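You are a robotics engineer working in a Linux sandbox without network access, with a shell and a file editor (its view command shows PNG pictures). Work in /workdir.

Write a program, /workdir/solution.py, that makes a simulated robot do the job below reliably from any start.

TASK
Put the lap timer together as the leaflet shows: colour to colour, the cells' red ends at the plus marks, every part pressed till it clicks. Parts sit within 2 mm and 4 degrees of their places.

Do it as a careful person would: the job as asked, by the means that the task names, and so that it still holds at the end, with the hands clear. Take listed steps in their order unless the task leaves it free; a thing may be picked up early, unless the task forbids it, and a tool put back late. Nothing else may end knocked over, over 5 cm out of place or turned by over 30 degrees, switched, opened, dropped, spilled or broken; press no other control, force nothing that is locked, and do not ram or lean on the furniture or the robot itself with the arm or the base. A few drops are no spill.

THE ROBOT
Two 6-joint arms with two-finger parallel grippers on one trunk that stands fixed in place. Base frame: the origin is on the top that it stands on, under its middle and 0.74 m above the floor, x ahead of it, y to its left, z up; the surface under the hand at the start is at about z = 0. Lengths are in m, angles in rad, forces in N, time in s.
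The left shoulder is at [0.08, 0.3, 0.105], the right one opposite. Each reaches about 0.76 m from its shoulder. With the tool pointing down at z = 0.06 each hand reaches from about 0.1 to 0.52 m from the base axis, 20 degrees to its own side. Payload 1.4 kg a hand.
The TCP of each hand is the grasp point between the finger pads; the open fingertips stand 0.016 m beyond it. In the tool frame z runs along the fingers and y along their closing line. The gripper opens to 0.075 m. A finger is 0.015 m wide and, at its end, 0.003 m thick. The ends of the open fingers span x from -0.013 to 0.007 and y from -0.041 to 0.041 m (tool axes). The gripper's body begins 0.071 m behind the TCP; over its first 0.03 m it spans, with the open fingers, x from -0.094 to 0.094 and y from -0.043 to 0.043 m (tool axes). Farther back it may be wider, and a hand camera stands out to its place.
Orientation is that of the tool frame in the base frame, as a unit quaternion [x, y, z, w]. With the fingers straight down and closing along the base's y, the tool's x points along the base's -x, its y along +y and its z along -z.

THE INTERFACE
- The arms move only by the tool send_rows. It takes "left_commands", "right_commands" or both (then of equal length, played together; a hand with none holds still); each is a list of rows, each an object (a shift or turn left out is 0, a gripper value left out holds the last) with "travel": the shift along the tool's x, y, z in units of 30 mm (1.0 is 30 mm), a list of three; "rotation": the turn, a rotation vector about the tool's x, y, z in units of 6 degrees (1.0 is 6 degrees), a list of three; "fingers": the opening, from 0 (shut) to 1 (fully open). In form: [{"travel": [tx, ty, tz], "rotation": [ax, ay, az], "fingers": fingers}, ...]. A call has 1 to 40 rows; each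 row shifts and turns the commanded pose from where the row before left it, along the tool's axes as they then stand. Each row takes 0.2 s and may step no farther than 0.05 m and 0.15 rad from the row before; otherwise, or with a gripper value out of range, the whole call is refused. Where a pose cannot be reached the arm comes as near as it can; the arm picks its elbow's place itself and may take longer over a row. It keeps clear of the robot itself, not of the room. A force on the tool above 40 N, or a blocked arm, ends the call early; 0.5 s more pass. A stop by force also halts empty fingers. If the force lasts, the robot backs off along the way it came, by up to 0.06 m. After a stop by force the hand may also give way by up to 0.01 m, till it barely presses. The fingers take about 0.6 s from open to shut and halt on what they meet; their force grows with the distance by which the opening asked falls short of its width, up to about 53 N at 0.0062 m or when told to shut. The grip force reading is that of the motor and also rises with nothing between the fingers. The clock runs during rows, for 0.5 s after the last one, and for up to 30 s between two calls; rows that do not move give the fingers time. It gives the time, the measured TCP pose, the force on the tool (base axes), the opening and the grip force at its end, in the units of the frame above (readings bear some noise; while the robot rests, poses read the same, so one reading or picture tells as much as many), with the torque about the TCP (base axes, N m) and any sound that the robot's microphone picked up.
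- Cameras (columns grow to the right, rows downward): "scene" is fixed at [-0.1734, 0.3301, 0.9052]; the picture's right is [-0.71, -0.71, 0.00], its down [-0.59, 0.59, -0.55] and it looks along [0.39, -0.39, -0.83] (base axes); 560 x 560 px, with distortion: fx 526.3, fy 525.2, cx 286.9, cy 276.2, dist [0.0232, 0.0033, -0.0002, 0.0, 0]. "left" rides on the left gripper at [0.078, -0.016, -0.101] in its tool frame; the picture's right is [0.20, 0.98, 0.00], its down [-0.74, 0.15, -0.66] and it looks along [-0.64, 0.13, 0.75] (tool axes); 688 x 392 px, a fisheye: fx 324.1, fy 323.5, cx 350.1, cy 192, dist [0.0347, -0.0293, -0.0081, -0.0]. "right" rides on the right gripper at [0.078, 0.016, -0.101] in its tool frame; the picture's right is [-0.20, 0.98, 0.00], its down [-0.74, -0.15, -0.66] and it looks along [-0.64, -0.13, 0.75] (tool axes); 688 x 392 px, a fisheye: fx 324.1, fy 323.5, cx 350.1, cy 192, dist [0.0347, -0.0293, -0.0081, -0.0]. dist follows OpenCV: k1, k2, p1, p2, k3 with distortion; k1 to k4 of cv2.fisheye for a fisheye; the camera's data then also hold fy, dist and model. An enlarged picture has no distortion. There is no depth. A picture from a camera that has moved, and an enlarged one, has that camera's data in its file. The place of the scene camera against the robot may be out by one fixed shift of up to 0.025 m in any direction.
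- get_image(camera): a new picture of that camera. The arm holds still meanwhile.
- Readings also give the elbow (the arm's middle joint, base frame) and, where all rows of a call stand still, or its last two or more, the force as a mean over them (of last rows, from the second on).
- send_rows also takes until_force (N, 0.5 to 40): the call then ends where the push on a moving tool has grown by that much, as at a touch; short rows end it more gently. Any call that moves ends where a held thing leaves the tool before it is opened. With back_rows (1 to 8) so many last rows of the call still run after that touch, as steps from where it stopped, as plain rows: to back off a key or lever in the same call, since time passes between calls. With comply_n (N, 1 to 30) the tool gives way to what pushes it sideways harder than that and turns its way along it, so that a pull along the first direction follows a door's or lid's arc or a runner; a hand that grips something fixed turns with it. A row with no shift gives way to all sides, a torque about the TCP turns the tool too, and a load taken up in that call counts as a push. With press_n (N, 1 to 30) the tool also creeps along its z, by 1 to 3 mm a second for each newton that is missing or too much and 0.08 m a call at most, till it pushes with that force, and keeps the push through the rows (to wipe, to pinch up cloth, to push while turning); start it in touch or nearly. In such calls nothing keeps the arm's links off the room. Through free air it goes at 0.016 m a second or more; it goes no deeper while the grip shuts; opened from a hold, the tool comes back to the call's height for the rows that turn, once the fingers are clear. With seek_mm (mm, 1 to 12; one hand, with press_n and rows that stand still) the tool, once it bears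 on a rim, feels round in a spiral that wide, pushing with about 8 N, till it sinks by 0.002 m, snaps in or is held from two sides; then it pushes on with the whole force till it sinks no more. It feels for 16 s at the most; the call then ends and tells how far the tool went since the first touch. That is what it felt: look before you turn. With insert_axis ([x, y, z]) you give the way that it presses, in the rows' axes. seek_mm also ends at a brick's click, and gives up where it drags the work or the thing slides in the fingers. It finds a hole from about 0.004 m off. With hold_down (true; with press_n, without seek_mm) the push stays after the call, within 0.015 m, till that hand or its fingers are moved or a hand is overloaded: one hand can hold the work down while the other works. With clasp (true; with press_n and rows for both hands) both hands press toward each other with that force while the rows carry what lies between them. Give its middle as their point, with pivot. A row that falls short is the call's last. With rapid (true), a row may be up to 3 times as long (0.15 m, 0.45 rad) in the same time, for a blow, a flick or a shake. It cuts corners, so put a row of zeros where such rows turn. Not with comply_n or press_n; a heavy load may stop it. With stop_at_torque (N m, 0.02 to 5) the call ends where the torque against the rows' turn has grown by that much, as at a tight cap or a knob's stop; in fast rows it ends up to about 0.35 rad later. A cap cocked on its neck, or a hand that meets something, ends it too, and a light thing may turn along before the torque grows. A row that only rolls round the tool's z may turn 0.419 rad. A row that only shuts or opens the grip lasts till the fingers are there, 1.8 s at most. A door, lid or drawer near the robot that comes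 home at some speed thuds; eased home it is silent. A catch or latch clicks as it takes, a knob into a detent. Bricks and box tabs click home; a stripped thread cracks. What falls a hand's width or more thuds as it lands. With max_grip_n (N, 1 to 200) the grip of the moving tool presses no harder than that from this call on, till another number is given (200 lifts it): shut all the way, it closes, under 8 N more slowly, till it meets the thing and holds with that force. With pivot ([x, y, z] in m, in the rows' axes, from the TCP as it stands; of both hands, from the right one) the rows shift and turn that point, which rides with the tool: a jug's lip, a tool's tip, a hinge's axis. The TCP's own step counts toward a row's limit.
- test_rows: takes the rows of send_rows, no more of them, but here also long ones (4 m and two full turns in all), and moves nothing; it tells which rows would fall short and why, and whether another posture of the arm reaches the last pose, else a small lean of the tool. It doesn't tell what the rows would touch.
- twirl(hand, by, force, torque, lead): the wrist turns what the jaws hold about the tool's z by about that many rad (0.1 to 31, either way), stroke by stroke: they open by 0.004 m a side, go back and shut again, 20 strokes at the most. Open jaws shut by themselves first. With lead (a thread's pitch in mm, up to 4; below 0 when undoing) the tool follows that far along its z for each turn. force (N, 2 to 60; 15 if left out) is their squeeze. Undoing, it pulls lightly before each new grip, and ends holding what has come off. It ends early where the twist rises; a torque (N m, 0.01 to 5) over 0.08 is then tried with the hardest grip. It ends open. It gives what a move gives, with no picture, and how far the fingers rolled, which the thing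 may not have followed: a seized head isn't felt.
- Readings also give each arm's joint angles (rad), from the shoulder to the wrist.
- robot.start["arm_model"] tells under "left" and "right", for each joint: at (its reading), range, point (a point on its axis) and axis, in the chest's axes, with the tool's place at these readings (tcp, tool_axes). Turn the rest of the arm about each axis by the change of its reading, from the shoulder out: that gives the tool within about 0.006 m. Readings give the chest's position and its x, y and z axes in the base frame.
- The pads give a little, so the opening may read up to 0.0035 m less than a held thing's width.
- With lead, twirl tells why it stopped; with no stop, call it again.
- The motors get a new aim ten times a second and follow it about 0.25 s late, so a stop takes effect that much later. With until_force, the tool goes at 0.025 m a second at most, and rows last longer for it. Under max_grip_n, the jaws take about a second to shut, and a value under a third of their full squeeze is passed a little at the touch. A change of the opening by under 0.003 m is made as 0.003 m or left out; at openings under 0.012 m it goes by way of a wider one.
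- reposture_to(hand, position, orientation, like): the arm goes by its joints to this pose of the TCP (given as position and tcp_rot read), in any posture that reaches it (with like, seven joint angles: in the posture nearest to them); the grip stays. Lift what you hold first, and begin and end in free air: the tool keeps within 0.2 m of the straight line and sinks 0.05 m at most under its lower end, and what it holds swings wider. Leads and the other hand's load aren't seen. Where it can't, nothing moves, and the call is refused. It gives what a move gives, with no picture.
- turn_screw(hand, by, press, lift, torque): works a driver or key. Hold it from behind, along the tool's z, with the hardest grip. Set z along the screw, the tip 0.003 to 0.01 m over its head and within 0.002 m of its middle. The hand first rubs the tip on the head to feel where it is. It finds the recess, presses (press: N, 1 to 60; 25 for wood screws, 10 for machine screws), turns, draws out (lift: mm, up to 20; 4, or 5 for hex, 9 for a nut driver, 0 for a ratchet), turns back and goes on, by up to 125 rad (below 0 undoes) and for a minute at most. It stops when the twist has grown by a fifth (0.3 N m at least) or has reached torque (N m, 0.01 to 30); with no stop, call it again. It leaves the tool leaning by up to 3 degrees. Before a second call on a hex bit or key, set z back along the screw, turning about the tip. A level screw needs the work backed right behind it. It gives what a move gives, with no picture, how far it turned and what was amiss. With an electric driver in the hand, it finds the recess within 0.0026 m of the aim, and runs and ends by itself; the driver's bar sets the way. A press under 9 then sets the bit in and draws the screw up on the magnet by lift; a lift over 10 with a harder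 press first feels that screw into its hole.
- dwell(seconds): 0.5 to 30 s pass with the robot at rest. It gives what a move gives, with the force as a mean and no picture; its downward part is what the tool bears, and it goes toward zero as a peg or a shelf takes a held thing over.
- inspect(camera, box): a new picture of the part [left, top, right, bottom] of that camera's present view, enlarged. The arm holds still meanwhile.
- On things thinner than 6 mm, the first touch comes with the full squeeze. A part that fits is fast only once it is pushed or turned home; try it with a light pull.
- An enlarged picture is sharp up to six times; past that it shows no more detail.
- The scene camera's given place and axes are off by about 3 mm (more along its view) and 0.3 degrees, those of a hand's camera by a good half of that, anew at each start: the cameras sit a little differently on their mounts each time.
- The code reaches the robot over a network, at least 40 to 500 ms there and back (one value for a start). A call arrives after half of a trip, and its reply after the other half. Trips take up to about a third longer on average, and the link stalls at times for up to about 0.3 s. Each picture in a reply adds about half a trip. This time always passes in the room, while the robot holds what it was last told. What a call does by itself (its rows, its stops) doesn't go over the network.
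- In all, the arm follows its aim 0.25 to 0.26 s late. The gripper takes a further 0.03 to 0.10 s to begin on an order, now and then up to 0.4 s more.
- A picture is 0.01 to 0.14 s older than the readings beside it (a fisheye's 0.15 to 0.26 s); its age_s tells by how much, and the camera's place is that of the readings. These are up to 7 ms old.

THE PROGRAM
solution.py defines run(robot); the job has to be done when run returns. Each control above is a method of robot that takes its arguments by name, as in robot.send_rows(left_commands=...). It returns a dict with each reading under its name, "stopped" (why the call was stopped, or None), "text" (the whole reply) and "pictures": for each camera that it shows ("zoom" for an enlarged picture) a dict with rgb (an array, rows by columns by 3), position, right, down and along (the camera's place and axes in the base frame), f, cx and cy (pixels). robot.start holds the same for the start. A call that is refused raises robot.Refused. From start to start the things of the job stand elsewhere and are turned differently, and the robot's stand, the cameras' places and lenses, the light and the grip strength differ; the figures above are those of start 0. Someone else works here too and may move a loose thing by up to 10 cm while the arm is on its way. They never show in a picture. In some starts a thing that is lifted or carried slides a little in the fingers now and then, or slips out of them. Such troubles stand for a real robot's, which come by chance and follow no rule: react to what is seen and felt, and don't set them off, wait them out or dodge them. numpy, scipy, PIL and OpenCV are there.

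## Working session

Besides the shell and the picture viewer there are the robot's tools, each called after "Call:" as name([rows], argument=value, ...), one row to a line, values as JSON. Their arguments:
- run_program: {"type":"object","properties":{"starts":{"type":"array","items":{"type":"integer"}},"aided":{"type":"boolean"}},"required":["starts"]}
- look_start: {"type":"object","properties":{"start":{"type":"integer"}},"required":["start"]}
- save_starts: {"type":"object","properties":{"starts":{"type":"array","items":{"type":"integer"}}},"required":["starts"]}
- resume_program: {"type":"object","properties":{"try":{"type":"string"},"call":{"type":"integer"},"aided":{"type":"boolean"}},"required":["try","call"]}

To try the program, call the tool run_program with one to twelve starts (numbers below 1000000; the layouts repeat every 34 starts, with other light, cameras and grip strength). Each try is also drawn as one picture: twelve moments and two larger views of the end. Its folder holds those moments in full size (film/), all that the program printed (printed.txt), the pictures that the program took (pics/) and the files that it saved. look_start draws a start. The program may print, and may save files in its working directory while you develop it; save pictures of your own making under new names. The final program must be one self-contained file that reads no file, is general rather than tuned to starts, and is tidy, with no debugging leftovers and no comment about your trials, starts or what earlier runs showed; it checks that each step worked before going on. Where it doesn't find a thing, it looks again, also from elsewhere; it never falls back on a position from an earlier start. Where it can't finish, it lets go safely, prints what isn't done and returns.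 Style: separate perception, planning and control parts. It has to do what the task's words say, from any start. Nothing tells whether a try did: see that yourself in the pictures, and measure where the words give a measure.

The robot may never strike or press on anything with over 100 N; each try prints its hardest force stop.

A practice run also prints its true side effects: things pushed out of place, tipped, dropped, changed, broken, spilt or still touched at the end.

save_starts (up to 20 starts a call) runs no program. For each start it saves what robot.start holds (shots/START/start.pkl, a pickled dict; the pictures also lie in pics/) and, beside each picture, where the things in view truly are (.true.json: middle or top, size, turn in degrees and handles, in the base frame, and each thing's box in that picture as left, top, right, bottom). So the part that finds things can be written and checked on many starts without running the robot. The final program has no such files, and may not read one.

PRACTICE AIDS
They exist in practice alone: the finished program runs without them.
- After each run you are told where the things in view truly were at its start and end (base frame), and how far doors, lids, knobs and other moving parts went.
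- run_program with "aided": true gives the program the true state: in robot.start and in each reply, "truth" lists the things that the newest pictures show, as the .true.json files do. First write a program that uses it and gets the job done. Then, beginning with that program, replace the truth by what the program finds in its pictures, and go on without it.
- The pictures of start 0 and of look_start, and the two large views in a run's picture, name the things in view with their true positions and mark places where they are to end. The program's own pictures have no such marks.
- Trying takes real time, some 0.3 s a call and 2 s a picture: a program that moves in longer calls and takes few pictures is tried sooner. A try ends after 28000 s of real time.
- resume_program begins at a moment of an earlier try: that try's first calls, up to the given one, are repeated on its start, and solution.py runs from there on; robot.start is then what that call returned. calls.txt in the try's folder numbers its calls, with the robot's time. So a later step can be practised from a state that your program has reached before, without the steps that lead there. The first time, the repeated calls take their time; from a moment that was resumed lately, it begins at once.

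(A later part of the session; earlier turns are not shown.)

```bash
cd /workdir; wc -l src/*.py; cat src/p_handling.py
```

```text
   313 src/a_geometry.py
   176 src/b_things.py
   116 src/c_arms.py
   278 src/d_vision.py
   231 src/e_finding.py
    55 src/f_calibration.py
    76 src/g_bench.py
   230 src/h_space.py
   205 src/i_routes.py
   147 src/k_control.py
   143 src/m_worker.py
   161 src/n_survey.py
   333 src/p_handling.py
    76 src/z_job.py
  2540 total


# ======================================================================================
# Handling the parts
# ======================================================================================

class Blocked(Trouble):
    """No grip can take a part where it lies."""


class Handler:
    """Takes parts, sets them down, and seats them."""

    TOUCH, GRIP_PRESSES, TIP_PRESSES = 6, (10, 16, 22), (10, 18, 28)  # N
    LEAD = 0.012  # how far over its entry a part is lined up
    STEADINESS = 40  # by how much a sighting must be better for it to be believed that a part has slipped

    def __init__(self, worker, survey):
        self.worker, self.survey, self.bench = worker, survey, worker.bench
        self.clicks = 0  # how many had been heard when the last part was brought to its seat

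    def spaces(self, *left_out, added=()):
        terrain = Terrain([*self.bench.things(*left_out), *STANDS, *added], self.bench.table)
        return [self.worker.space(side, terrain) for side in MIRROR]

    def route(self, part, aside=False, *left_out):
        return Route(self.spaces(part, *left_out), self.bench, part, None if aside else self.bench.base @ part.seat)

    def ease(self, part, rivals):
        """How many ways there will be to take a part once its rivals are seated; infinite if there is none now."""
        if part.pose is None:
            return -1
        seated = [(rival.kind.shape, self.bench.base @ rival.seat) for rival in rivals if rival is not part]
        now, later = (Route(self.spaces(part, added=added), self.bench, part, None).choices(part.pose)
                      for added in ([], seated))
        return later if now else np.inf

    def approach(self, moves, height, taking=False):
        """Bring the hand over the first of these moves that it can get to, and bar those that it can't.

        For taking, the fingers are opened wide if there is room, so that the camera sees past them."""
        barred = self.worker.barred
        open_moves = (move for move in moves if not any(alike(move.tool, tool) for tool in barred[move.side]))
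        for move in itertools.islice(open_moves, 10):
            if any(self.hover(move, height, opening) for opening in ((FULL_OPENING, move.opening) if taking else [move.width])):
                if taking or self.can_descend(move):
                    return move
            barred[move.side].append(move.tool)
        raise NoWay("the hand can't be brought there")

    def hover(self, move, height, opening):
        worker, side = self.worker, move.side
        tool = worker.space(side).clear_above(move.tool, height, opening, worker.load_probes(side))
        with contextlib.suppress(NoWay):
            if tool is not None:
                worker.go(side, worker.arms[side].build.joints(tool), None if worker.loads[side] else opening)
                return True
        return False

    def can_descend(self, move):
        arm = self.worker.arms[move.side]
        return arm.can_follow(arm.line_to(move.tool))

    def withdraw(self, side, height=HOVER):
        arm = self.worker.arms[side]
        arm.aim = arm.reading()
        arm.slide(raised(arm.tool(), height), speed=0.3)

    def recover(self):
        """After a trouble: note what has left the fingers, and get the hands up and clear."""
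        for side, arm in self.worker.arms.items():
            load = self.worker.loads[side]
            if load:
                arm.aim = arm.reading()
                arm.play([arm.aim] * 3)
            if load and arm.width() < load.width - 0.006:
                load.part.pose, self.worker.loads[side] = arm.tool() @ load.in_hand, None
                self.survey.lose(load.part)
            if not self.worker.space(side).is_clear(arm.tool(), round(arm.width(), 3), self.worker.load_probes(side)):
                self.withdraw(side, 0.03)

    def clear_round(self, part):
        """Move one of a part's neighbours out of the way, if may be one that alone keeps the fingers from it."""
        def distance(other):
            return length(carry(other.pose, other.kind.shape.middle) - part.pose[:3, 3]) - other.kind.shape.radius

        near = [other for other in self.bench.parts if other is not part and other.state == "loose"
                and other.pose is not None and distance(other) < 0.08]
        for other in sorted(near, key=lambda o: (not self.route(part, False, o).takings(part.pose), distance(o))):
            try:
                return self.deliver(self.take(other, aside=True), aside=True)
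            except Blocked:
                continue
        raise Trouble(f"nothing round the {part.kind.name} can be moved")

    def take(self, part, aside=False):
        """Grip a loose part, lift it and see how it sits in the fingers; tells which hand has it."""
        part.takings += 1
        if part.takings % 6 == 0:
            raise Trouble(f"the {part.kind.name} has been taken up again and again")
        move = self.hover_over(part, aside)
        arm = self.worker.arms[move.side]
        print("   take", part.kind.name, move.side, "cost %.1f" % move.cost, "tool", move.tool[:3, 3], move.tool[2, :3], "w", round(move.width, 4), round(move.opening, 4))
        arm.fingers(move.opening)
        if not self.can_descend(move):
            self.worker.barred[move.side].append(move.tool)
            raise NoWay(f"the hand can't go down to the {part.kind.name}")
        arm.slide(raised(move.tool, HOVER))
        arm.close_in(over(move.tool, (0.04, 0.032, 0.026)))
        touched = arm.sink(0.026, self.TOUCH + 2)
        short = arm.tool()[2, 3] - move.tool[2, 3]
        sank = (difference(arm.tool(), move.tool) / np.repeat([MM, DEG], 3)).round(1)
        if short < 0.006:
            arm.fingers(0)
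        print("   sank", touched, sank, "width", arm.width())
        if short >= 0.006 or not -0.005 < arm.width() - move.width < 0.003:
            arm.fingers(move.opening)
            self.withdraw(move.side)
            raise Trouble(f"the fingers did not get round the {part.kind.name}")
        in_hand = inverse(arm.tool()) @ move.pose
        in_hand[1, 3] -= carry(in_hand @ inverse(move.pose) @ move.tool, PINCH)[1]
        self.worker.loads[move.side], part.state = Load(part, in_hand, move.width), "held"
        self.withdraw(move.side, 0.035)
        self.look_in_hand(move.side)
        return move.side

    def hover_over(self, part, aside):
        """Get a hand over a loose part, and a fresh look at it; the move that takes it from there."""
        move = side = None
        for _ in range(6):
            moves = self.route(part, aside).takings(part.pose, move)
            if moves and move and moves[0].resembles(move):
                return moves[0]
            if moves:
                move = self.approach(moves, HOVER, taking=True)
                side = move.side
            elif side is None:
                side = self.worker.face(part.pose[:3, 3], 0.1 + part.kind.shape.radius * 1.5)
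            else:
                raise Blocked(f"no grip can take the {part.kind.name} where it lies")
            if not self.survey.examine(side, part):
                break
        raise Trouble(f"the {part.kind.name} is not where it was seen")

    def look_in_hand(self, side):
        """Find anew how the part sits in the fingers."""
        arm, load = self.worker.arms[side], self.worker.loads[side]
        kind, tool = load.part.kind, arm.tool()
        pose, pinch = tool @ load.in_hand, carry(tool, PINCH)
        view = self.worker.view(side, carry(pose, kind.shape.middle), kind.shape.radius + 0.015)

        def sight(angle, slip, play=3, swing=10):
            guess = spin_about(pinch, angle * DEG * tool[:3, 1]) @ shift(tool[:3, :3] @ slip) @ pose
            belief = stiffness((play, min(play, 2), play), (1.5, swing, 1.5), tool[:3, :3], pinch - guess[:3, 3])
            return Sighting(view, kind, guess, [], belief, 0.004)

        steady = sight(0, 0 * X, 1.2, 2)
        steady.merit += self.STEADINESS
        best = max(steady, *(sight(angle, 0 * X) for angle in (0, -12, 12)), key=lambda sighting: sighting.merit)
        if best.fit.quality < 0.55 or best.fill < 0.7:
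            slips = itertools.product((0, -15, 15, -35, 35, -60, 60), 0.007 * np.array([0 * X, X, -X, Z, 2 * Z]))
            best = max(best, *(sight(*slip) for slip in slips), key=lambda sighting: sighting.merit)
        print("   in hand", round(best.merit), round(steady.merit), "q%.2f f%.2f" % (best.fit.quality, best.fill), (difference(inverse(tool) @ best.pose, load.in_hand) / np.repeat([MM, DEG], 3)).round(1))
        load.sure = best.fit.quality > 0.45 and best.fill > 0.55
        if load.sure:
            load.in_hand = inverse(tool) @ best.pose

    def deliver(self, side, aside=False):
        """Seat the held part if its grip allows that, else set it down for a better one."""
        load = self.worker.loads[side]
        route, grip = self.route(load.part, aside), inverse(load.in_hand)
        seatings = route.seatings(side, grip, load.width) if load.sure and load.tries < 3 else []
        load.tries += 1
        try:
            timer = self.peek(seatings[0]) if seatings and load.part.kind is LID else None
            move = self.approach(seatings, load.part.kind.entry + self.LEAD)
        except NoWay:
            return self.set_down(self.approach(route.leavings(side, grip, load.width), 0.025))
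        return self.seat(move, timer)

    def set_down(self, move):
        arm, load = self.worker.arms[move.side], self.worker.loads[move.side]
        print("   set down", move.side, "cost %.1f" % move.cost, "tool", move.tool[:3, 3], move.tool[2, :3], "up", move.pose[2, :3])
        lowest = carry(arm.tool() @ load.in_hand, load.part.kind.shape.points)[:, 2].min()
        arm.sink(lowest + 0.008, self.TOUCH)
        self.let_go(move.side, move.opening, move.pose, "loose")

    def put_down_here(self, side):
        arm, load = self.worker.arms[side], self.worker.loads[side]
        arm.sink(arm.tool()[2, 3], self.TOUCH)
        self.let_go(side, load.width + 0.01, arm.tool() @ load.in_hand, "loose")

    def let_go(self, side, opening, pose, state):
        arm, part = self.worker.arms[side], self.worker.loads[side].part
        arm.fingers(opening)
        self.worker.loads[side], part.pose, part.state = None, pose, state
        self.withdraw(side)

    def sight_timer(self, side, point, radius):
        """The timer's pose as a hand's camera sees it round a point."""
        load = self.worker.loads[side]
        held = [(load.part.kind.shape, self.worker.arms[side].tool() @ load.in_hand)] if load else []
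        timer = self.survey.sight_timer(self.worker.view(side, point, radius), held)
        if timer is None:
            self.survey.find_timer(side)
            raise Trouble("the timer can't be made out where it stood")
        return timer

    def peek(self, move):
        """With the lid held to one side, look at the base that it will hide; the timer's pose."""
        across = self.bench.base[:3, 1] * np.sign(self.bench.base[:3, 1] @ move.tool[:3, 1]) * MIRROR[move.side]
        self.approach([Move(move.side, shift(offset * across) @ move.tool, move.pose, move.width, move.opening, 0)
                       for offset in (-0.1, 0.12, -0.075)], 0.06)
        return self.sight_timer(move.side, self.bench.base[:3, 3], 0.13)

    def line_up(self, side, timer):
        """Bring the held part right over its seat; the tool's pose at which it will be seated."""
        arm, load = self.worker.arms[side], self.worker.loads[side]
        part, height = load.part, load.part.kind.entry + self.LEAD
        self.look_in_hand(side)
        if not load.sure:
            raise Trouble(f"the {part.kind.name} can't be made out in the fingers")
        for _ in range(5):
            held = arm.tool() @ load.in_hand
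            seat = (self.sight_timer(side, (self.bench.base @ part.seat)[:3, 3], 0.08) if timer is None else timer) @ part.seat
            if part.kind.round:
                seat = seat @ spins(2, heading((seat[:3, :3].T @ held[:3, :3])[:, 0]))
            goal, error = seat @ inverse(load.in_hand), difference(held, raised(seat, height))
            print("   off by", (error / np.repeat([MM, DEG], 3)).round(1))
            beside = length(error[:2]) > 0.003 or length(error[3:]) > 3 * DEG
            if not beside and error[2] < 0.01:
                return goal
            arm.close_in(over(goal, [height + (max(error[2], 0) if beside else 0)]))
        raise Trouble(f"the {part.kind.name} can't be lined up with its seat")

    def seat(self, move, timer):
        side = move.side
        arm, part = self.worker.arms[side], self.worker.loads[side].part
        print("   seat", part.kind.name, side, "cost %.1f" % move.cost, "tool", move.tool[:3, 3], move.tool[2, :3], "w", round(move.width, 4), round(move.opening, 4))
        goal, self.clicks = self.line_up(side, timer), self.worker.link.clicks
        try:
            self.insert(side, goal)
        except Trouble:
            if not self.clicked():
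                raise
        self.push_home(arm, goal, self.GRIP_PRESSES)
        part.presses = 0
        self.let_go(side, move.opening, self.bench.base @ part.seat, "seated" if self.clicked() else "placed")

    def insert(self, side, goal):
        """Lower the held part till it is well into its seat."""
        arm, load = self.worker.arms[side], self.worker.loads[side]
        kind = load.part.kind

        def height():
            return 0 if self.clicked() else arm.tool()[2, 3] - goal[2, 3]

        if kind is CELL:
            arm.close_in(end_first(goal, goal @ load.in_hand))
        else:
            arm.close_in(over(goal, kind.entry + np.array([0.009, 0.006, 0.004, 0.002])))
        print("   above", (difference(arm.tool(), goal) / np.repeat([MM, DEG], 3)).round(1))
        arm.sink(height() + 0.006, self.TOUCH)
        print("   touch", (difference(arm.tool(), goal) / np.repeat([MM, DEG], 3)).round(1), self.clicked())
        if height() > kind.catch:
            self.worker.view(side, carry(goal @ load.in_hand, kind.shape.middle), kind.shape.radius + 0.02)
        if height() > kind.catch and kind is not CELL:
            arm.feel_for_hole()
            print("   seek", (difference(arm.tool(), goal) / np.repeat([MM, DEG], 3)).round(1), self.clicked())
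        if height() > kind.catch + 1.5 * MM:
            raise Trouble(f"the {kind.name} did not go into its seat")

    def clicked(self):
        return self.worker.link.clicks > self.clicks

    def push_home(self, arm, goal, forces):
        """Push ever harder till there is a click, unless the tool gets so low that it can't be bearing on the part."""
        for force in forces:
            if not self.clicked() and arm.tool()[2, 3] > goal[2, 3] - 0.004:
                arm.sink(0.03, force)
                print("   press", force, (difference(arm.tool(), goal) / np.repeat([MM, DEG], 3)).round(1), self.clicked())

    def press(self, part):
        """Press a part that has not clicked; from the second time on, only if it is seen to sit right."""
        part.presses += 1
        if part.presses > 1:
            self.check_seat(part)
        self.prod(part)
        if not self.clicked():
            raise Trouble(f"the {part.kind.name} does not click")
        part.state = "seated"

    def check_seat(self, part):
        seat = self.bench.base @ part.seat
        side = self.worker.face(carry(seat, part.kind.button), 0.1 + part.kind.shape.radius * 1.5)
        if not self.survey.examine(side, part):
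            raise Trouble(f"the {part.kind.name} is not on its seat")
        error = difference(part.pose, seat)
        skew = angle_between(part.pose[:3, 2], seat[:3, 2]) if part.kind.round else length(error[3:])
        if length(error[:2]) > 0.005 or skew > (4 if part.kind is LID else 9) * DEG or part.presses > 3:
            part.state = "loose"
            raise Trouble(f"the {part.kind.name} sits askew")
        part.pose = seat

    def prod(self, part):
        """Push a part with the shut fingertips, if they find it at about the height of its seat."""
        point, above = carry(self.bench.base @ part.seat, part.kind.button), 2 * MM
        tools = shift(point + above * Z) @ spin(np.pi * X) @ spins(2, evenly(24)) @ shift(-FINGERTIP)
        costs = np.array([hold_costs(space, tools, np.zeros(len(tools)))[0] for space in self.spaces()])
        move = self.approach([Move(list(MIRROR)[a], tools[t], part.pose, 0, 0, costs[a, t]) for a, t in cheapest(costs)], 0.03)
        arm = self.worker.arms[move.side]
        goal = raised(self.sight_timer(move.side, point, 0.08) @ inverse(self.bench.base) @ move.tool, -above)
        arm.close_in(over(goal, (0.028, 0.023, 0.02)))
        arm.sink(0.026, self.TOUCH)
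        print("   prod touch", (difference(arm.tool(), goal) / np.repeat([MM, DEG], 3)).round(1), self.clicked())
        if arm.tool()[2, 3] - goal[2, 3] < part.kind.catch + 3 * MM:
            self.push_home(arm, goal, self.TIP_PRESSES)
        self.withdraw(move.side)

    def undone(self):
        """Whether a catch that was heard to come undone has not been heard to take again."""
        link = self.worker.link
        return link.pops > 0 and link.clicks - link.pops < len(self.bench.mounted())

    def secure(self):
        """As long as a catch is undone, press the parts that can be got at once more, the latest first."""
        for part in reversed(self.bench.mounted()):
            if self.undone():
                self.clicks = self.worker.link.clicks
                with contextlib.suppress(Trouble):
                    self.prod(part)
            if part.kind is LID:
                break
```

```bash
cd /workdir; cat src/z_job.py; cat src/i_routes.py
```

```text
# ======================================================================================
# The job
# ======================================================================================

class Job:
    PATIENCE = 12  # troubles with one part

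    def __init__(self, robot):
        self.bench = Bench()
        self.worker = Worker(robot, self.bench)
        self.survey = Survey(self.worker)
        self.handler = Handler(self.worker, self.survey)

    def assemble(self):
        for step in self.bench.steps:
            while waiting := [part for part in step if part.state != "seated"]:
                self.fit(min(waiting, key=lambda part: (
                    part.state == "loose", part.troubles // 4, self.handler.ease(part, waiting))))
            self.handler.secure()

    def fit(self, part):
        """Work on a part till it is seated, or lies loose after some troubles."""
        limit = part.troubles + 4
        for tools in self.worker.barred.values():
            tools.clear()
        while part.state != "seated" and (part.troubles < limit or part.state != "loose"):
            try:
                self.advance(part)
            except Trouble as trouble:
                print("Trouble:", trouble)
                part.troubles += 1
                with contextlib.suppress(Trouble):
                    self.handler.recover()
                if part.troubles >= self.PATIENCE:
                    raise

    def advance(self, part):
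        """Do the next thing toward seating a part."""
        for side, load in self.worker.loads.items():
            if load:
                return self.handler.deliver(side, aside=load.part is not part)
        if part.state == "placed":
            return self.handler.press(part)
        if part.pose is None:
            return self.survey.search(part)
        try:
            return self.handler.take(part)
        except Blocked:
            return self.handler.clear_round(part)

    def leave(self):
        """Put down what is held, and take the hands well away."""
        for side, load in self.worker.loads.items():
            with contextlib.suppress(Trouble):
                if load:
                    self.handler.deliver(side, aside=True)
            with contextlib.suppress(Trouble):
                if self.worker.loads[side]:
                    self.handler.put_down_here(side)
                self.worker.rest([side])


def run(robot):
    job = Job(robot)
    try:
        job.survey.begin()
        job.assemble()
    except Trouble as trouble:
        print(f"Stopped because {trouble}.")
    job.leave()
    undone = [part.kind.name for part in job.bench.parts if part.state != "seated"]
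    if job.handler.undone():
        undone.append("a catch that came undone")
    print(f"Not done: {', '.join(undone)}." if undone else "Done: every part has clicked home.")


# ======================================================================================
# Planning: which arm and grip take a part to its seat, and where it is set down on the way
# ======================================================================================

HOVER = 0.05


def turnings(kind, pose):
    """The poses, all alike to look at, in which a part's grips are worth trying."""
    if not kind.round:
        return pose[None]
    return pose @ spins(2, evenly(24) if abs(pose[2, 2]) > 0.9 else [heading(pose[2, :2])])


def hold_costs(space, tools, widths):
    """What it costs to take or leave a thing with these tool poses, and how wide the fingers may open there."""
    costs, openings = np.full(len(tools), np.inf), widths + 0.005
    chosen = np.flatnonzero((tools[:, 2, 2] < -0.3) & (np.abs(tools[:, 2, 1]) < 0.35))
    chosen = chosen[space.build.slack(space.build.joints(raised(tools[chosen], HOVER))) > 0.04]
    for width in np.unique(widths[chosen]):
        for batch in np.array_split(chosen[widths[chosen] == width], 1 + len(chosen) // 3000):
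            price = np.full(len(batch), np.inf)
            for play, margin, toll in ((0.005, 0, 2.0), (0.008, 0, 1.4), (0.005, 4, 0.7), (0.014, 4, 0)):
                clear = space.terrain.gap(carry(tools[batch], finger_probes(width, width + play)), margin) > -0.5 * MM
                price[clear], openings[batch[clear]] = toll, width + play
            batch, price = batch[np.isfinite(price)], price[np.isfinite(price)]
            costs[batch] = price + space.stance_costs(tools[batch], width + 0.01) + 2 * (1 + tools[batch, 2, 2])
            batch = batch[np.isfinite(costs[batch])]
            above = raised(tools[batch], HOVER)
            costs[batch[space.arm_gap(space.build.joints(above), above, width + 0.01) < 0]] = np.inf
    return costs, openings


def free_spots(terrain, bench, radius, near, count=14):
    """Open places of the table within reach, well apart, the first of them close to a point."""
    spots = Bench.SPOTS
    free = bench.on_table(spots, 0.08) & (terrain.height(spots, 8) < MM)
    room = np.minimum(0.01 * cv2.distanceTransform(free.astype(np.uint8), cv2.DIST_L2, 5), radius + 0.05)
    reach = np.array([np.linalg.norm(spots - foot_of(side), axis=-1) for side in MIRROR])
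    merit = np.where((room > min(radius, 0.06) + 0.015) & ((reach > 0.15) & (reach < 0.55)).any(0),
                     room + 0.01 * (reach < 0.48).all(0) - 0.15 * np.linalg.norm(spots - near, axis=-1), -np.inf)
    chosen = []
    while len(chosen) < count and np.isfinite(merit.max()):
        chosen.append(spots.reshape(-1, 3)[merit.argmax()])
        merit[np.linalg.norm(spots - chosen[-1], axis=-1) < 0.04 + 0.005 * len(chosen)] = -np.inf
    return np.reshape(chosen, (-1, 3))


class Move:
    """An arm, the pose of its tool, the pose of the part there, and the fingers' width and opening."""

    def __init__(self, side, tool, pose, width, opening, cost):
        self.side, self.tool, self.pose, self.width, self.opening, self.cost = side, tool, pose, width, opening, cost

    def resembles(self, other):
        return self.side == other.side and alike(self.tool, other.tool)


def end_first(tool, cell):
    """Poses of the tool that dip one end of a cell into its holder and draw it up to the wall there,
    so that the other end clears its own wall. Both poses given are those at the seat."""
    along = cell[:3, 2] * (1 if cell[:3, 2] @ tool[:3, 2] >= 0 else -1)
    steps = (-3, 23, 6), (-3, 19, 6), (-3, 16, 6), (-3, 14, 6), (1.5, 14, 6), (2, 13, 6), (2, 9, 6), (0.5, 6, 0)
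    return [shift((ahead * along + height * Z) * MM) @ spin_about(cell[:3, 3], tilt * DEG * np.cross(Z, along)) @ tool
            for ahead, height, tilt in steps]


class Route:
    """The costs of all ways to bring one part to its seat, for each arm and grip that may hold it.

    Without a seat, the goal is just to put the part out of the way. The more trouble the part has given,
    the more chance has a say in the choice, so that what failed isn't simply tried again."""

    REGRIP = 2.5

    def __init__(self, spaces, bench, part, seat):
        self.spaces, self.bench, self.kind, self.seat = spaces, bench, part.kind, seat
        self.origin, self.whim = part.pose[:3, 3], min(0.5 * part.troubles, 2.5)
        self.random = np.random.default_rng(part.troubles)
        self.poses = np.array([grip.pose for grip in self.kind.grips])
        self.widths = np.array([grip.width for grip in self.kind.grips])
        self.seating = np.array([grip.seats for grip in self.kind.grips])
        self.to_go = np.full((len(spaces), len(self.poses)), np.inf)
        if seat is not None:
            self.to_go[:, self.seating] = self.seat_costs(self.poses[self.seating], self.widths[self.seating])[0].min(1)
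        self.places = self.stop_costs = self.stop_openings = self.detours = self.worth = None
        self.depth = 0

    def costs(self, poses, grips, widths):
        """Costs and openings for each arm, pose of the part and grip, and the tool's poses."""
        tools = poses[:, None] @ grips
        found = [hold_costs(space, tools.reshape(-1, 4, 4), np.tile(widths, len(poses))) for space in self.spaces]
        return (*np.reshape(np.swapaxes(found, 0, 1), (2, len(found), len(poses), len(grips))), tools)

    def seat_costs(self, grips, widths):
        """As costs, at the seat; there the camera should look down on the work."""
        costs, openings, tools = self.costs(turnings(self.kind, self.seat), grips, widths)
        return costs + 6 * np.clip(-tools[..., 2, 0] - 0.2, 0, 1), openings, tools

    def survey_places(self):
        kind, terrain = self.kind, self.spaces[0].terrain
        spots = free_spots(terrain, self.bench, kind.shape.radius, self.origin)
        if self.seat is None:
            spots = spots[np.linalg.norm(spots - self.origin, axis=1) > 0.1]
        places = np.reshape([flat_pose(x, y, angle) @ rest for x, y, _ in spots for angle in evenly(12)
                             for rest in kind.rests[:kind.placings]], (-1, 4, 4))
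        self.places = places[terrain.height(carry(places, shape_probes(kind.shape)), 20).max(1, initial=0) < MM]
        self.stop_costs, self.stop_openings, _ = self.costs(self.places, self.poses, self.widths)
        spots = self.places[:, :3, 3]
        self.detours = (4 * np.linalg.norm(spots - self.origin, axis=1) + 0.5 * terrain.fall_risk(spots[:, None])
                        + 2 * np.linalg.norm(spots - self.bench.base[:3, 3], axis=1) - 0.8
                        + self.whim * self.random.random(len(spots)))

    def departures(self, grip):
        """By how many degrees a grip differs from each known one; infinite where that holds the part elsewhere."""
        change = inverse(self.poses) @ grip
        near = np.linalg.norm(carry(change, PINCH) - PINCH, axis=1) < 0.009
        return np.where(near, Rotation.from_matrix(change[:, :3, :3]).magnitude() / DEG, np.inf)

    def tipping(self, grip):
        """The toll for letting a part go that is held with this grip, with the tool posed as for each known grip."""
        angles = self.departures(grip)
        return np.where(angles < self.kind.topple + 0.1, (angles / 22) ** 2, np.inf)

    def deepen(self):
        """Allow for setting the part down once more."""
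        if self.places is None:
            self.survey_places()
        onward = 0 if self.seat is None else (self.stop_costs + self.to_go[:, None]).min((0, 2))
        self.worth = self.REGRIP + self.detours + onward
        leaving = (self.stop_costs + self.worth[:, None]).min(1, initial=np.inf)
        tolls = np.array([self.tipping(grip) for grip in self.poses])
        self.to_go = np.minimum(self.to_go, (leaving[:, None] + tolls).min(2))
        self.depth += 1

    def choices(self, pose):
        """How many ways there are to take the part from a pose."""
        return np.isfinite(self.costs(turnings(self.kind, pose), self.poses, self.widths)[0]).sum()

    def takings(self, pose, begun=None):
        """Ways to take the part from a pose, the best first; those like a move already begun are preferred."""
        poses = turnings(self.kind, pose)
        costs, openings, tools = self.costs(poses, self.poses, self.widths)
        while np.isfinite(costs).any() and self.depth < 3 and (
                (costs + self.to_go[:, None]).min() > self.REGRIP * (self.depth + 1) + 1):
            self.deepen()
        costs += self.to_go[:, None] + self.whim * np.random.default_rng(int(10 * self.whim)).random(costs.shape)
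        if begun:
            changes = np.linalg.norm(tools - begun.tool, axis=(2, 3))
            costs += [1.5 * (np.minimum(changes, 1) if space.side == begun.side else 1 + 0 * changes)
                      for space in self.spaces]
        return [Move(self.spaces[a].side, tools[p, g], poses[p], self.widths[g], openings[a, p, g], costs[a, p, g])
                for a, p, g in cheapest(costs)]

    def askew_takings(self, pose):
        """Ways to take the part with the hand turned off a proper grip, so that the fingers turn it as they shut."""
        poses = turnings(self.kind, pose)
        proper = (poses[:, None] @ self.poses).reshape(-1, 4, 4)
        chosen = np.flatnonzero((proper[:, 2, 2] < -0.6) & (np.abs(proper[:, 2, 1]) < 0.2))
        moves = []
        for angle in np.array([-48, -32, -16, 16, 32, 48]) * DEG:
            turns = np.reshape([spin_about(carry(proper[i], PINCH), angle * Z) for i in chosen], (-1, 4, 4))
            widths = self.widths[chosen % len(self.poses)]
            spans = (widths / np.cos(angle) + 0.02 * abs(np.tan(angle))).round(3)
            for space in self.spaces:
                costs, openings = hold_costs(space, turns @ proper[chosen], spans)
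                costs = np.where(openings <= FULL_OPENING, costs + 2 * abs(angle), np.inf)
                costs += self.whim * self.random.random(len(costs))
                moves += [Move(space.side, turns[i] @ proper[chosen[i]], turns[i] @ poses[chosen[i] // len(self.poses)],
                               widths[i], openings[i], costs[i]) for i, in cheapest(costs)]
        return sorted(moves, key=lambda move: move.cost)

    def seatings(self, side, grip, width):
        """Ways to seat the part while it is held like this, the best first."""
        if self.seat is None or self.departures(grip)[self.seating].min() > max(self.kind.topple, 6):
            return []
        costs, openings, tools = self.seat_costs(grip[None], np.array([width]))
        arm = list(MIRROR).index(side)
        return [Move(side, tools[p, 0], tools[p, 0] @ inverse(grip), width, openings[arm, p, 0], costs[arm, p, 0])
                for p, _ in cheapest(costs[arm])]

    def leavings(self, side, grip, width):
        """Ways to set the part down on the table while it is held like this, the best first."""
        if self.depth == 0:
            self.deepen()
        arm, grips = list(MIRROR).index(side), np.concatenate([self.poses, [grip]])
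        own_costs, own_openings = hold_costs(self.spaces[arm], self.places @ grip, np.full(len(self.places), width))
        costs = np.column_stack([self.stop_costs[arm] + self.tipping(grip), own_costs])
        openings = np.column_stack([self.stop_openings[arm], own_openings])
        while self.depth < 3 and not np.isfinite(costs + self.worth[:, None]).any():
            self.deepen()
        costs, moves = costs + np.minimum(self.worth, 50)[:, None], []
        for p, g in cheapest(costs):
            tool = self.places[p] @ grips[g]
            tool = raised(tool, -carry(tool @ inverse(grip), self.kind.shape.points)[:, 2].min())
            moves.append(Move(side, tool, self.places[p], width, openings[p, g], costs[p, g]))
        return moves


def cheapest(costs, count=40):
    """The indices of the least finite costs."""
    order = np.argsort(costs, axis=None)[:count]
    return [np.unravel_index(i, costs.shape) for i in order if np.isfinite(costs.flat[i])]
```

```bash
cd /workdir; cat src/n_survey.py src/m_worker.py src/k_control.py
```

```text
class Survey:
    """Finds the things on the table, and keeps the bench's record of them up to date."""

    MIDDLE = np.array([0.3, 0, 0])

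    def __init__(self, worker):
        self.worker, self.bench = worker, worker.bench
        self.grounds = [PEG_BLOCK, CELL_REST]

    def begin(self):
        worker, bench, ridges = self.worker, self.bench, RidgeMap()
        worker.rest()
        name = self.find_base()
        for side in sorted(MIRROR, key=lambda side: side != name):
            worker.calibrate(side)
        self.find_leaflet()
        for count, view in enumerate(self.sweep(), 1):
            bench.measure_table(view)
            ridges.add(view, bench.things(PEG_BLOCK, CELL_REST))
            if not bench.missing() and count >= 6 or count >= 24:
                poses = {shape: ridges.find(shape) for shape in (PEG_BLOCK, CELL_REST)}
                bench.fixtures.update({shape: pose for shape, pose in poses.items() if pose is not None})
                if count >= 16 or all(pose is not None for pose in poses.values()):
                    break
        self.grounds = GROUNDS
        for part in bench.parts:
            if part.pose is not None:
                self.note(part, part.pose, part.pose[:3, 3] + Z)

    def overviews(self, point, radius, sides=MIRROR):
        """Wide pictures of the surroundings of a point, by the hands' cameras from several sides."""
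        sights = []
        for side in [*sides] * 3:
            try:
                self.worker.face(point, 0.38, [side], sights)
            except NoWay:
                continue
            view = self.worker.view(side, point, radius)
            sights.append(unit(point - view.eye))
            yield side, view

    def find_base(self):
        first = [("scene", self.worker.view("scene", self.MIDDLE, 0.36))]
        for name, view in itertools.chain(first, self.overviews(self.MIDDLE, 0.36)):
            fit = find_marked(view, BASE, [])
            if fit:
                self.bench.base = flat_pose(*fit.pose[:2, 3], heading(fit.pose[:3, 0]))
                return name
        raise Trouble("the timer's base is nowhere to be seen")

    def find_leaflet(self):
        views = []
        for _, view in self.overviews(self.MIDDLE + 0.12 * X, 0.75):
            views.append(view)
            pose = find_leaflet(views, self.bench.things()) if len(views) > 1 else None
            if pose is not None:
                self.bench.fixtures[LEAFLET] = pose
                break
        for view in views:
            self.bench.measure_table(view)

    def sweep(self):
        """Look the table over with the hands' cameras, the most doubtful places first; yields each view."""
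        tried, sights = [], []
        while len(tried) < 40:
            point = self.bench.most_doubtful(tried)
            shun = [sight for sight, other in zip(sights, tried) if length(other - point) < 0.1]
            tried.append(point)
            sights.append(0 * Z)
            try:
                view = self.worker.view(self.worker.face(point, 0.3, shun=shun), point, 0.18)
            except NoWay:
                continue
            sights[-1] = unit(point - view.eye)
            self.take_in(view)
            yield view

    def search(self, part):
        if not any(part.pose is not None for _ in self.sweep()):
            raise Trouble(f"the {part.kind.name} is nowhere to be seen")

    def take_in(self, view, *known):
        """Bring the record of the loose parts, but for those named, up to date with a view."""
        bench = self.bench
        bench.note_seen(view)
        for part in bench.parts:
            if part.state == "loose" and part.pose is not None and part not in known:
                self.check(view, part)
        for part in bench.missing():
            fit = part.kind is LID and find_marked(view, LID.shape, bench.things(), (0, 0.015, 0.03))
            if fit:
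                part.pose = fit.pose
        sightings, riddles = find_parts(view, [part.kind for part in bench.missing()], bench.things(), self.grounds,
                                        lambda point: bench.on_table(point, -0.02))
        for sighting in sightings:
            part = next((part for part in bench.missing() if part.kind is sighting.kind), None)
            if part:
                self.note(part, sighting.pose, view.eye)
        for point in riddles:
            bench.suspect(point, 0.03, 5)

    def note(self, part, pose, eye):
        part.pose = settled(part.kind.shape, pose, eye, self.bench.things(part))

    def check(self, view, part):
        """Fit a part anew if the view shows its place, and give it up as missing if it is plainly not there."""
        others = self.bench.things(part)
        if agreement(view, part.kind.shape, part.pose, others)[2] > 0.6:
            sighting = Sighting(view, part.kind, part.pose, others)
            if sighting.good:
                self.note(part, sighting.pose, view.eye)
            elif sighting.share > 0.85 and sighting.fill < 0.45:
                self.lose(part)

    def lose(self, part):
        self.bench.suspect(part.pose[:3, 3], 0.1, 5)
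        self.bench.suspect(part.pose[:3, 3], 0.3, 0.5)
        part.pose, part.state = None, "loose"

    def examine(self, side, part):
        """A close look at a part that isn't held, and at its surroundings; False if it isn't there."""
        shape, others = part.kind.shape, self.bench.things(part)
        middle = carry(part.pose, shape.middle)
        view = self.worker.view(side, middle, shape.radius + 0.04)
        guesses = [part.pose] + slide_onto(view, shape, part.pose, 0.012 * view.scale(middle), others, 1)
        sightings = [Sighting(view, part.kind, guess, others) for guess in guesses]
        if part.kind is not LID:
            sightings += recognise(view, [part.kind], view.project(middle), others)
        best = best_of(sightings)
        print("   examine", part.kind.name, [round(s.merit) for s in sightings], "q%.2f f%.2f" % (max(s.fit.quality for s in sightings), max(s.fill for s in sightings)), best and (difference(best.pose, part.pose) / np.repeat([MM, DEG], 3)).round(1))
        if best:
            self.note(part, best.pose, view.eye)
            self.take_in(view, part)
        else:
            self.lose(part)
            self.take_in(self.worker.view(side, middle, 0.17))
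        return best is not None

    def sight_timer(self, view, in_front=()):
        """The timer's pose in a view, or None if it isn't made out."""
        bench = self.bench
        shape, offset = bench.timer_face()
        others = [thing for thing in bench.things(BASE) if thing[0] is not shape] + list(in_front)
        fit = Fit([view], shape, bench.base @ offset, stiffness((8, 8, 4), (1, 1, 3)), 24, others=others, count=1200)
        print("   timer", round(fit.quality, 2), fit.count, (difference(fit.pose, bench.base @ offset) / np.repeat([MM, DEG], 3)).round(1), fit.count and (np.sqrt(np.diag(fit.covariance)) / np.repeat([MM, DEG], 3)).round(2))
        return fit.pose @ inverse(offset) if fit.quality > 0.4 and fit.count > 60 else None

    def find_timer(self, side):
        """Look for the timer from farther off, and note it if it has been moved."""
        bench = self.bench
        shape, offset = bench.timer_face()
        riders = [(part.kind.shape, inverse(offset) @ part.seat) for part in bench.mounted() if part.kind.shape is not shape]
        for _, view in self.overviews(bench.base[:3, 3], 0.22, [side]):
            fit = find_marked(view, shape, bench.things(BASE, *bench.mounted()), [offset[2, 3]], riders)
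            if fit:
                change = difference(fit.pose @ inverse(offset), bench.base)
                if length(change[:2]) > 0.005 or abs(change[5]) > 2 * DEG:
                    bench.move_timer(fit.pose @ inverse(offset))
                return


# ======================================================================================
# Moving about and looking
# ======================================================================================

def lens_box(picture, local):
    """The box in a camera's own picture that holds points given in the camera's axes."""
    radius = np.maximum(np.hypot(local[:, 0], local[:, 1]), 1e-9)
    angle = np.minimum(np.arctan2(radius, local[:, 2]), 1.2)
    reach = picture["f"] * (angle if picture["model"] == "fisheye" else np.tan(angle))
    pixels = local[:, :2] * (reach / radius)[:, None] + (picture["cx"], picture["cy"])
    size = np.array(picture["rgb"].shape[1::-1])
    middle = np.clip((pixels.min(0) + pixels.max(0)) / 2, 20, size - 20)
    half = np.maximum(np.ptp(pixels, axis=0) / 2, size[0] / 12)
    return np.r_[np.maximum(middle - half, 0), np.minimum(middle + half, size)].astype(int).tolist()


class Load:
    """A part in a hand: its pose in the tool's axes, and the width by which it is held."""

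    def __init__(self, part, in_hand, width):
        self.part, self.in_hand, self.width = part, in_hand, width
        self.sure, self.tries = True, 0  # whether it was made out at the last look; how often it was to be seated


class Worker:
    """Both arms and all cameras. One arm works at a time, while the other rests."""

    def __init__(self, robot, bench):
        self.link, self.rig, self.bench = Link(robot), Rig(robot.start), bench
        self.arms = {side: Arm(self.link, self.rig, side) for side in MIRROR}
        self.lenses = robot.start["pictures"]
        self.tints = {name: [] for name in self.lenses}
        self.loads = dict.fromkeys(MIRROR)
        self.barred = {side: [] for side in MIRROR}  # tool poses that have proved out of reach

    def space(self, side, terrain=None):
        """The room that an arm has while the other one rests."""
        other = self.arms["left" if side == "right" else "right"]
        terrain = terrain or Terrain(self.bench.things() + STANDS, self.bench.table)
        bars = [(start, end, radius + 0.008) for start, end, radius in arm_bars(other.build, RESTING)]
        return Space(self.arms[side].build, terrain, POST + bars, self.barred[side])

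    def load_probes(self, side):
        load = self.loads[side]
        return load and carry(load.in_hand, shape_probes(load.part.kind.shape))

    def rest(self, sides=MIRROR):
        for side in sides:
            if np.abs(self.arms[side].joints() - RESTING).max() > 0.15:
                self.travel(side, RESTING)

    def go(self, side, joints, opening=None):
        """Bring an arm to a posture by a free way."""
        self.rest(set(MIRROR) - {side})
        self.travel(side, joints, opening)

    def travel(self, side, joints, opening=None):
        """The fingers are narrowed to the opening before the arm sets off, or widened once it is there."""
        arm, load = self.arms[side], self.loads[side]
        if opening is not None and opening < arm.opening:
            arm.fingers(opening)
        width = load.width if load else round(arm.opening, 3)
        paths = self.space(side).paths(arm.joints(), joints, width, self.load_probes(side))
        path = next(filter(arm.can_follow, itertools.islice(paths, 6)), None)
        if path is None:
            raise NoWay(f"no free way for the {side} arm")
        arm.follow(path, 0.7 if load else 1.0)
        if opening is not None and opening > arm.opening:
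            arm.fingers(opening)

    def view(self, name, middle, radius):
        """An enlarged picture of a ball of this radius."""
        lens = self.lenses[name]
        camera = (self.rig.camera(name, camera_pose(lens)) if name == "scene"
                  else self.arms[name].tool() @ self.rig.mounts[name])
        centre = carry(inverse(camera), middle)
        ring = spins(2, evenly(8))[:, :3, 0] @ frame_from(centre, X + 0.1 * Y).T
        picture = self.link.call("inspect", camera=name, box=lens_box(lens, centre + radius * ring))["pictures"]["zoom"]
        return View(picture, self.rig.camera(name, camera_pose(picture)), self.tints[name], self.own_parts(name))

    def own_parts(self, name):
        """The robot's parts, as they stand in a camera's way."""
        bars, things = list(POST), list(PLATES)
        for side, arm in self.arms.items():
            bars += arm_bars(arm.build, arm.joints())[:2 if side == name else None]
            if side == name:
                load = self.loads[side]
                things.append((gripper_shape(load.width if load else round(arm.width(), 3)), arm.tool()))
        return things + [bar(*entry) for entry in bars]

    def vantages(self, side, target, distance):
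        space = self.space(side)
        screens = [bar(*entry) for entry in zip(*space.bars)] + list(self.bench.fixtures.items())
        return space.viewpoints(self.rig.mounts[side], target, distance, screens)

    def face(self, target, distance, sides=MIRROR, shun=()):
        """Bring a hand's camera over a point, if may be along another line of sight than those to shun."""
        options = []
        for side in sides:
            joints, sights, costs = self.vantages(side, target, distance)
            costs = costs + 0.15 * np.abs(joints - self.arms[side].joints()).sum(1)
            for sight in shun:
                costs += 3 * np.exp((sights @ sight - 1) / 0.1)
            options += [(costs[i], side, joints[i]) for i in np.argsort(costs)[:40:8]]
        for _, side, joints in sorted(options, key=lambda option: option[0]):
            try:
                self.go(side, joints, None if self.loads[side] else FULL_OPENING)
                return side
            except NoWay:
                continue
        raise NoWay("no camera can be brought there")

    def sight_base(self, name):
        """Look at the base and learn from it where the camera truly is; False if it isn't made out."""
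        base, fresh = self.bench.base, self.rig.sighted(name) < 2
        view = self.view(name, base[:3, 3], 0.17 if fresh else 0.14)
        guesses = slide_onto(view, BASE, base, (0.15 if fresh else 0.05) * view.f)
        fit = max((Fit([view], BASE, guess, stiffness(30, 8), reach=24, count=700) for guess in guesses),
                  key=lambda fit: fit.quality)
        if fit.quality < 0.55 or fit.count < 150:
            return False
        self.rig.learn(name, view, fit)
        self.bench.base = self.rig.base
        return True

    def calibrate(self, side):
        """Look at the base from postures that differ as much as may be."""
        taken = []
        while self.rig.sighted(side) < 6:
            joints, _, costs = self.vantages(side, self.bench.base[:3, 3], 0.27 if len(taken) < 2 else 0.2)
            if len(taken) > 14 or not len(joints):
                raise Trouble(f"the {side} camera can't make out the base")
            if taken:
                distances = np.linalg.norm((joints[:, None] - taken) * [2, 1.5, 1.5, 1, 1, 0.7], axis=2)
                costs = costs - 1.5 * np.minimum(distances.min(1), 1.6)
            taken.append(joints[np.argmin(costs)])
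            try:
                self.go(side, taken[-1], FULL_OPENING)
            except NoWay:
                continue
            self.sight_base(side)


# ======================================================================================
# Control
# ======================================================================================

class Trouble(Exception):
    """A step did not go as planned."""


class NoWay(Trouble):
    """No way was found for a move, so it was not begun."""


class Link:
    """The robot's controls, with its latest readings and how often a catch was heard to take or to come undone."""

    def __init__(self, robot):
        self.robot, self.readings, self.clicks, self.pops = robot, robot.start, 0, 0

    def call(self, control, **arguments):
        try:
            reply = getattr(self.robot, control)(**arguments)
        except self.robot.Refused as refusal:
            raise Trouble(f"{control} was refused: {refusal}") from refusal
        if "left_position" in reply:
            self.readings = reply
        heard = " ".join(line for line in reply["text"].splitlines() if line.startswith("heard"))
        self.clicks += heard.count("snap") + heard.count("click")
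        self.pops += heard.count("pop")
        return reply


class Arm:
    """One arm. Tool poses and joint angles are the true ones; `aim` is the commanded pose, as it would read."""

    ROW_SHIFT, ROW_TURN = 0.04, 0.125

    def __init__(self, link, rig, side):
        self.link, self.rig, self.side = link, rig, side
        self.aim, self.opening = self.reading(), FULL_OPENING

    @property
    def build(self):
        return self.rig.builds[self.side]

    def reading(self):
        return tool_reading(self.link.readings, self.side)

    def tool(self):
        return self.build.true_pose(self.reading())

    def joints(self):
        return self.build.joints(self.tool())

    def width(self):
        return self.link.readings[f"{self.side}_gripper_width"]

    def commands(self, aims, opening=None):
        poses = np.concatenate([[self.aim], aims])
        fingers = {} if opening is None else {"fingers": float(np.clip(opening / FULL_OPENING, 0, 1))}
        return {f"{self.side}_commands": [{"travel": (step[:3, 3] / 0.03).tolist(),
                                           "rotation": (turn_vector(step) / (6 * DEG)).tolist(), **fingers}
                                          for step in inverse(poses[:-1]) @ poses[1:]]}

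    def play(self, aims, opening=None, **options):
        """Command these poses, one a row. Tells why the arm stopped short of the last, or None."""
        if not np.isfinite(aims).all():
            raise Trouble("a pose is out of reach")
        for batch in np.array_split(aims, 1 + (len(aims) - 1) // 40):
            reply = self.link.call("send_rows", **self.commands(batch, opening), **options)
            self.opening = self.opening if opening is None else opening
            if reply["stopped"] or "out of reach" in reply["text"]:
                self.aim = self.reading()
                return reply["stopped"] or "a pose was out of reach"
            self.aim = batch[-1]
        return None

    def perform(self, aims):
        stopped = self.play(aims)
        if stopped:
            raise Trouble(f"the {self.side} arm was stopped: {stopped}")

    def paced(self, joints, speed):
        """Row by row poses along a list of postures, starting and ending gently."""
        poses = self.build.tool(joints)
        shifts = np.linalg.norm(np.diff(poses[:, :3, 3], axis=0), axis=1)
        turns = Rotation.from_matrix((inverse(poses[:-1]) @ poses[1:])[:, :3, :3]).magnitude()
        effort = np.r_[0, np.cumsum(np.maximum(shifts / self.ROW_SHIFT, turns / self.ROW_TURN) + 1e-9)] / speed
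        rows = np.arange(int(effort[-1]) + 4)
        steps = np.minimum(1, np.minimum(rows + 1, rows[::-1] + 0.6) / 3)
        marks = np.r_[np.cumsum(steps) / steps.sum(), 1] * effort[-1]
        return self.build.reading(self.build.tool(np.column_stack([np.interp(marks, effort, q) for q in joints.T])))

    def relax(self):
        """Reckon further rows from where the arm has come to rest."""
        if length(difference(self.aim, self.reading())[:3]) > 4 * MM:
            self.play([self.aim] * 2)
        self.aim = self.reading()

    def can_follow(self, joints):
        if not np.isfinite(joints).all():
            return False
        self.relax()
        sample = joints[np.unique(np.linspace(0, len(joints) - 1, 40).round().astype(int))]
        reply = self.link.call("test_rows", **self.commands(self.build.reading(self.build.tool(sample))))
        return "fall short" not in reply["text"]

    def follow(self, joints, speed):
        if not np.isfinite(joints).all():
            raise Trouble("a pose is out of reach")
        self.perform(self.paced(joints, speed))

    def line_to(self, goal):
        start = self.build.true_pose(self.aim)
        return self.build.joints(np.array([between(start, goal, share) for share in np.linspace(0, 1, 12)]))

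    def slide(self, goal, speed=0.5):
        """Go straight to a pose."""
        self.follow(self.line_to(goal), speed)

    def close_in(self, poses):
        """Go through these near poses one by one, each time allowing for how the arm trails."""
        for pose in poses:
            trail = difference(self.aim, self.reading())
            if length(trail[:3]) > 0.015 or length(trail[3:]) > 0.1:
                raise Trouble(f"the {self.side} arm does not follow")
            aim = nudged(self.build.reading(pose), trail)
            if not np.isfinite(aim).all():
                raise Trouble("a pose is out of reach")
            step = difference(aim, self.aim)
            rows = 2 + int(max(length(step[:3]) / 0.008, length(step[3:]) / 0.04))
            self.perform(np.array([between(self.aim, aim, share) for share in np.linspace(0, 1, rows + 1)[1:]]))

    def sink(self, depth, force):
        """Go straight down by this much, or until the push has grown by the force; True if it has."""
        tool = self.build.true_pose(self.aim)
        aims = self.build.reading(over(tool, -spaced(0, depth, 4 * MM)[1:]))
        return self.play(aims, until_force=force) is not None

    def feel_for_hole(self):
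        """Bearing on a rim, feel round for the way down."""
        self.play([self.aim] * 2, press_n=12, seek_mm=4, insert_axis=(-self.tool()[2, :3]).tolist())
        self.aim = self.reading()

    def fingers(self, opening, **options):
        self.play([self.aim], opening, **options)
```

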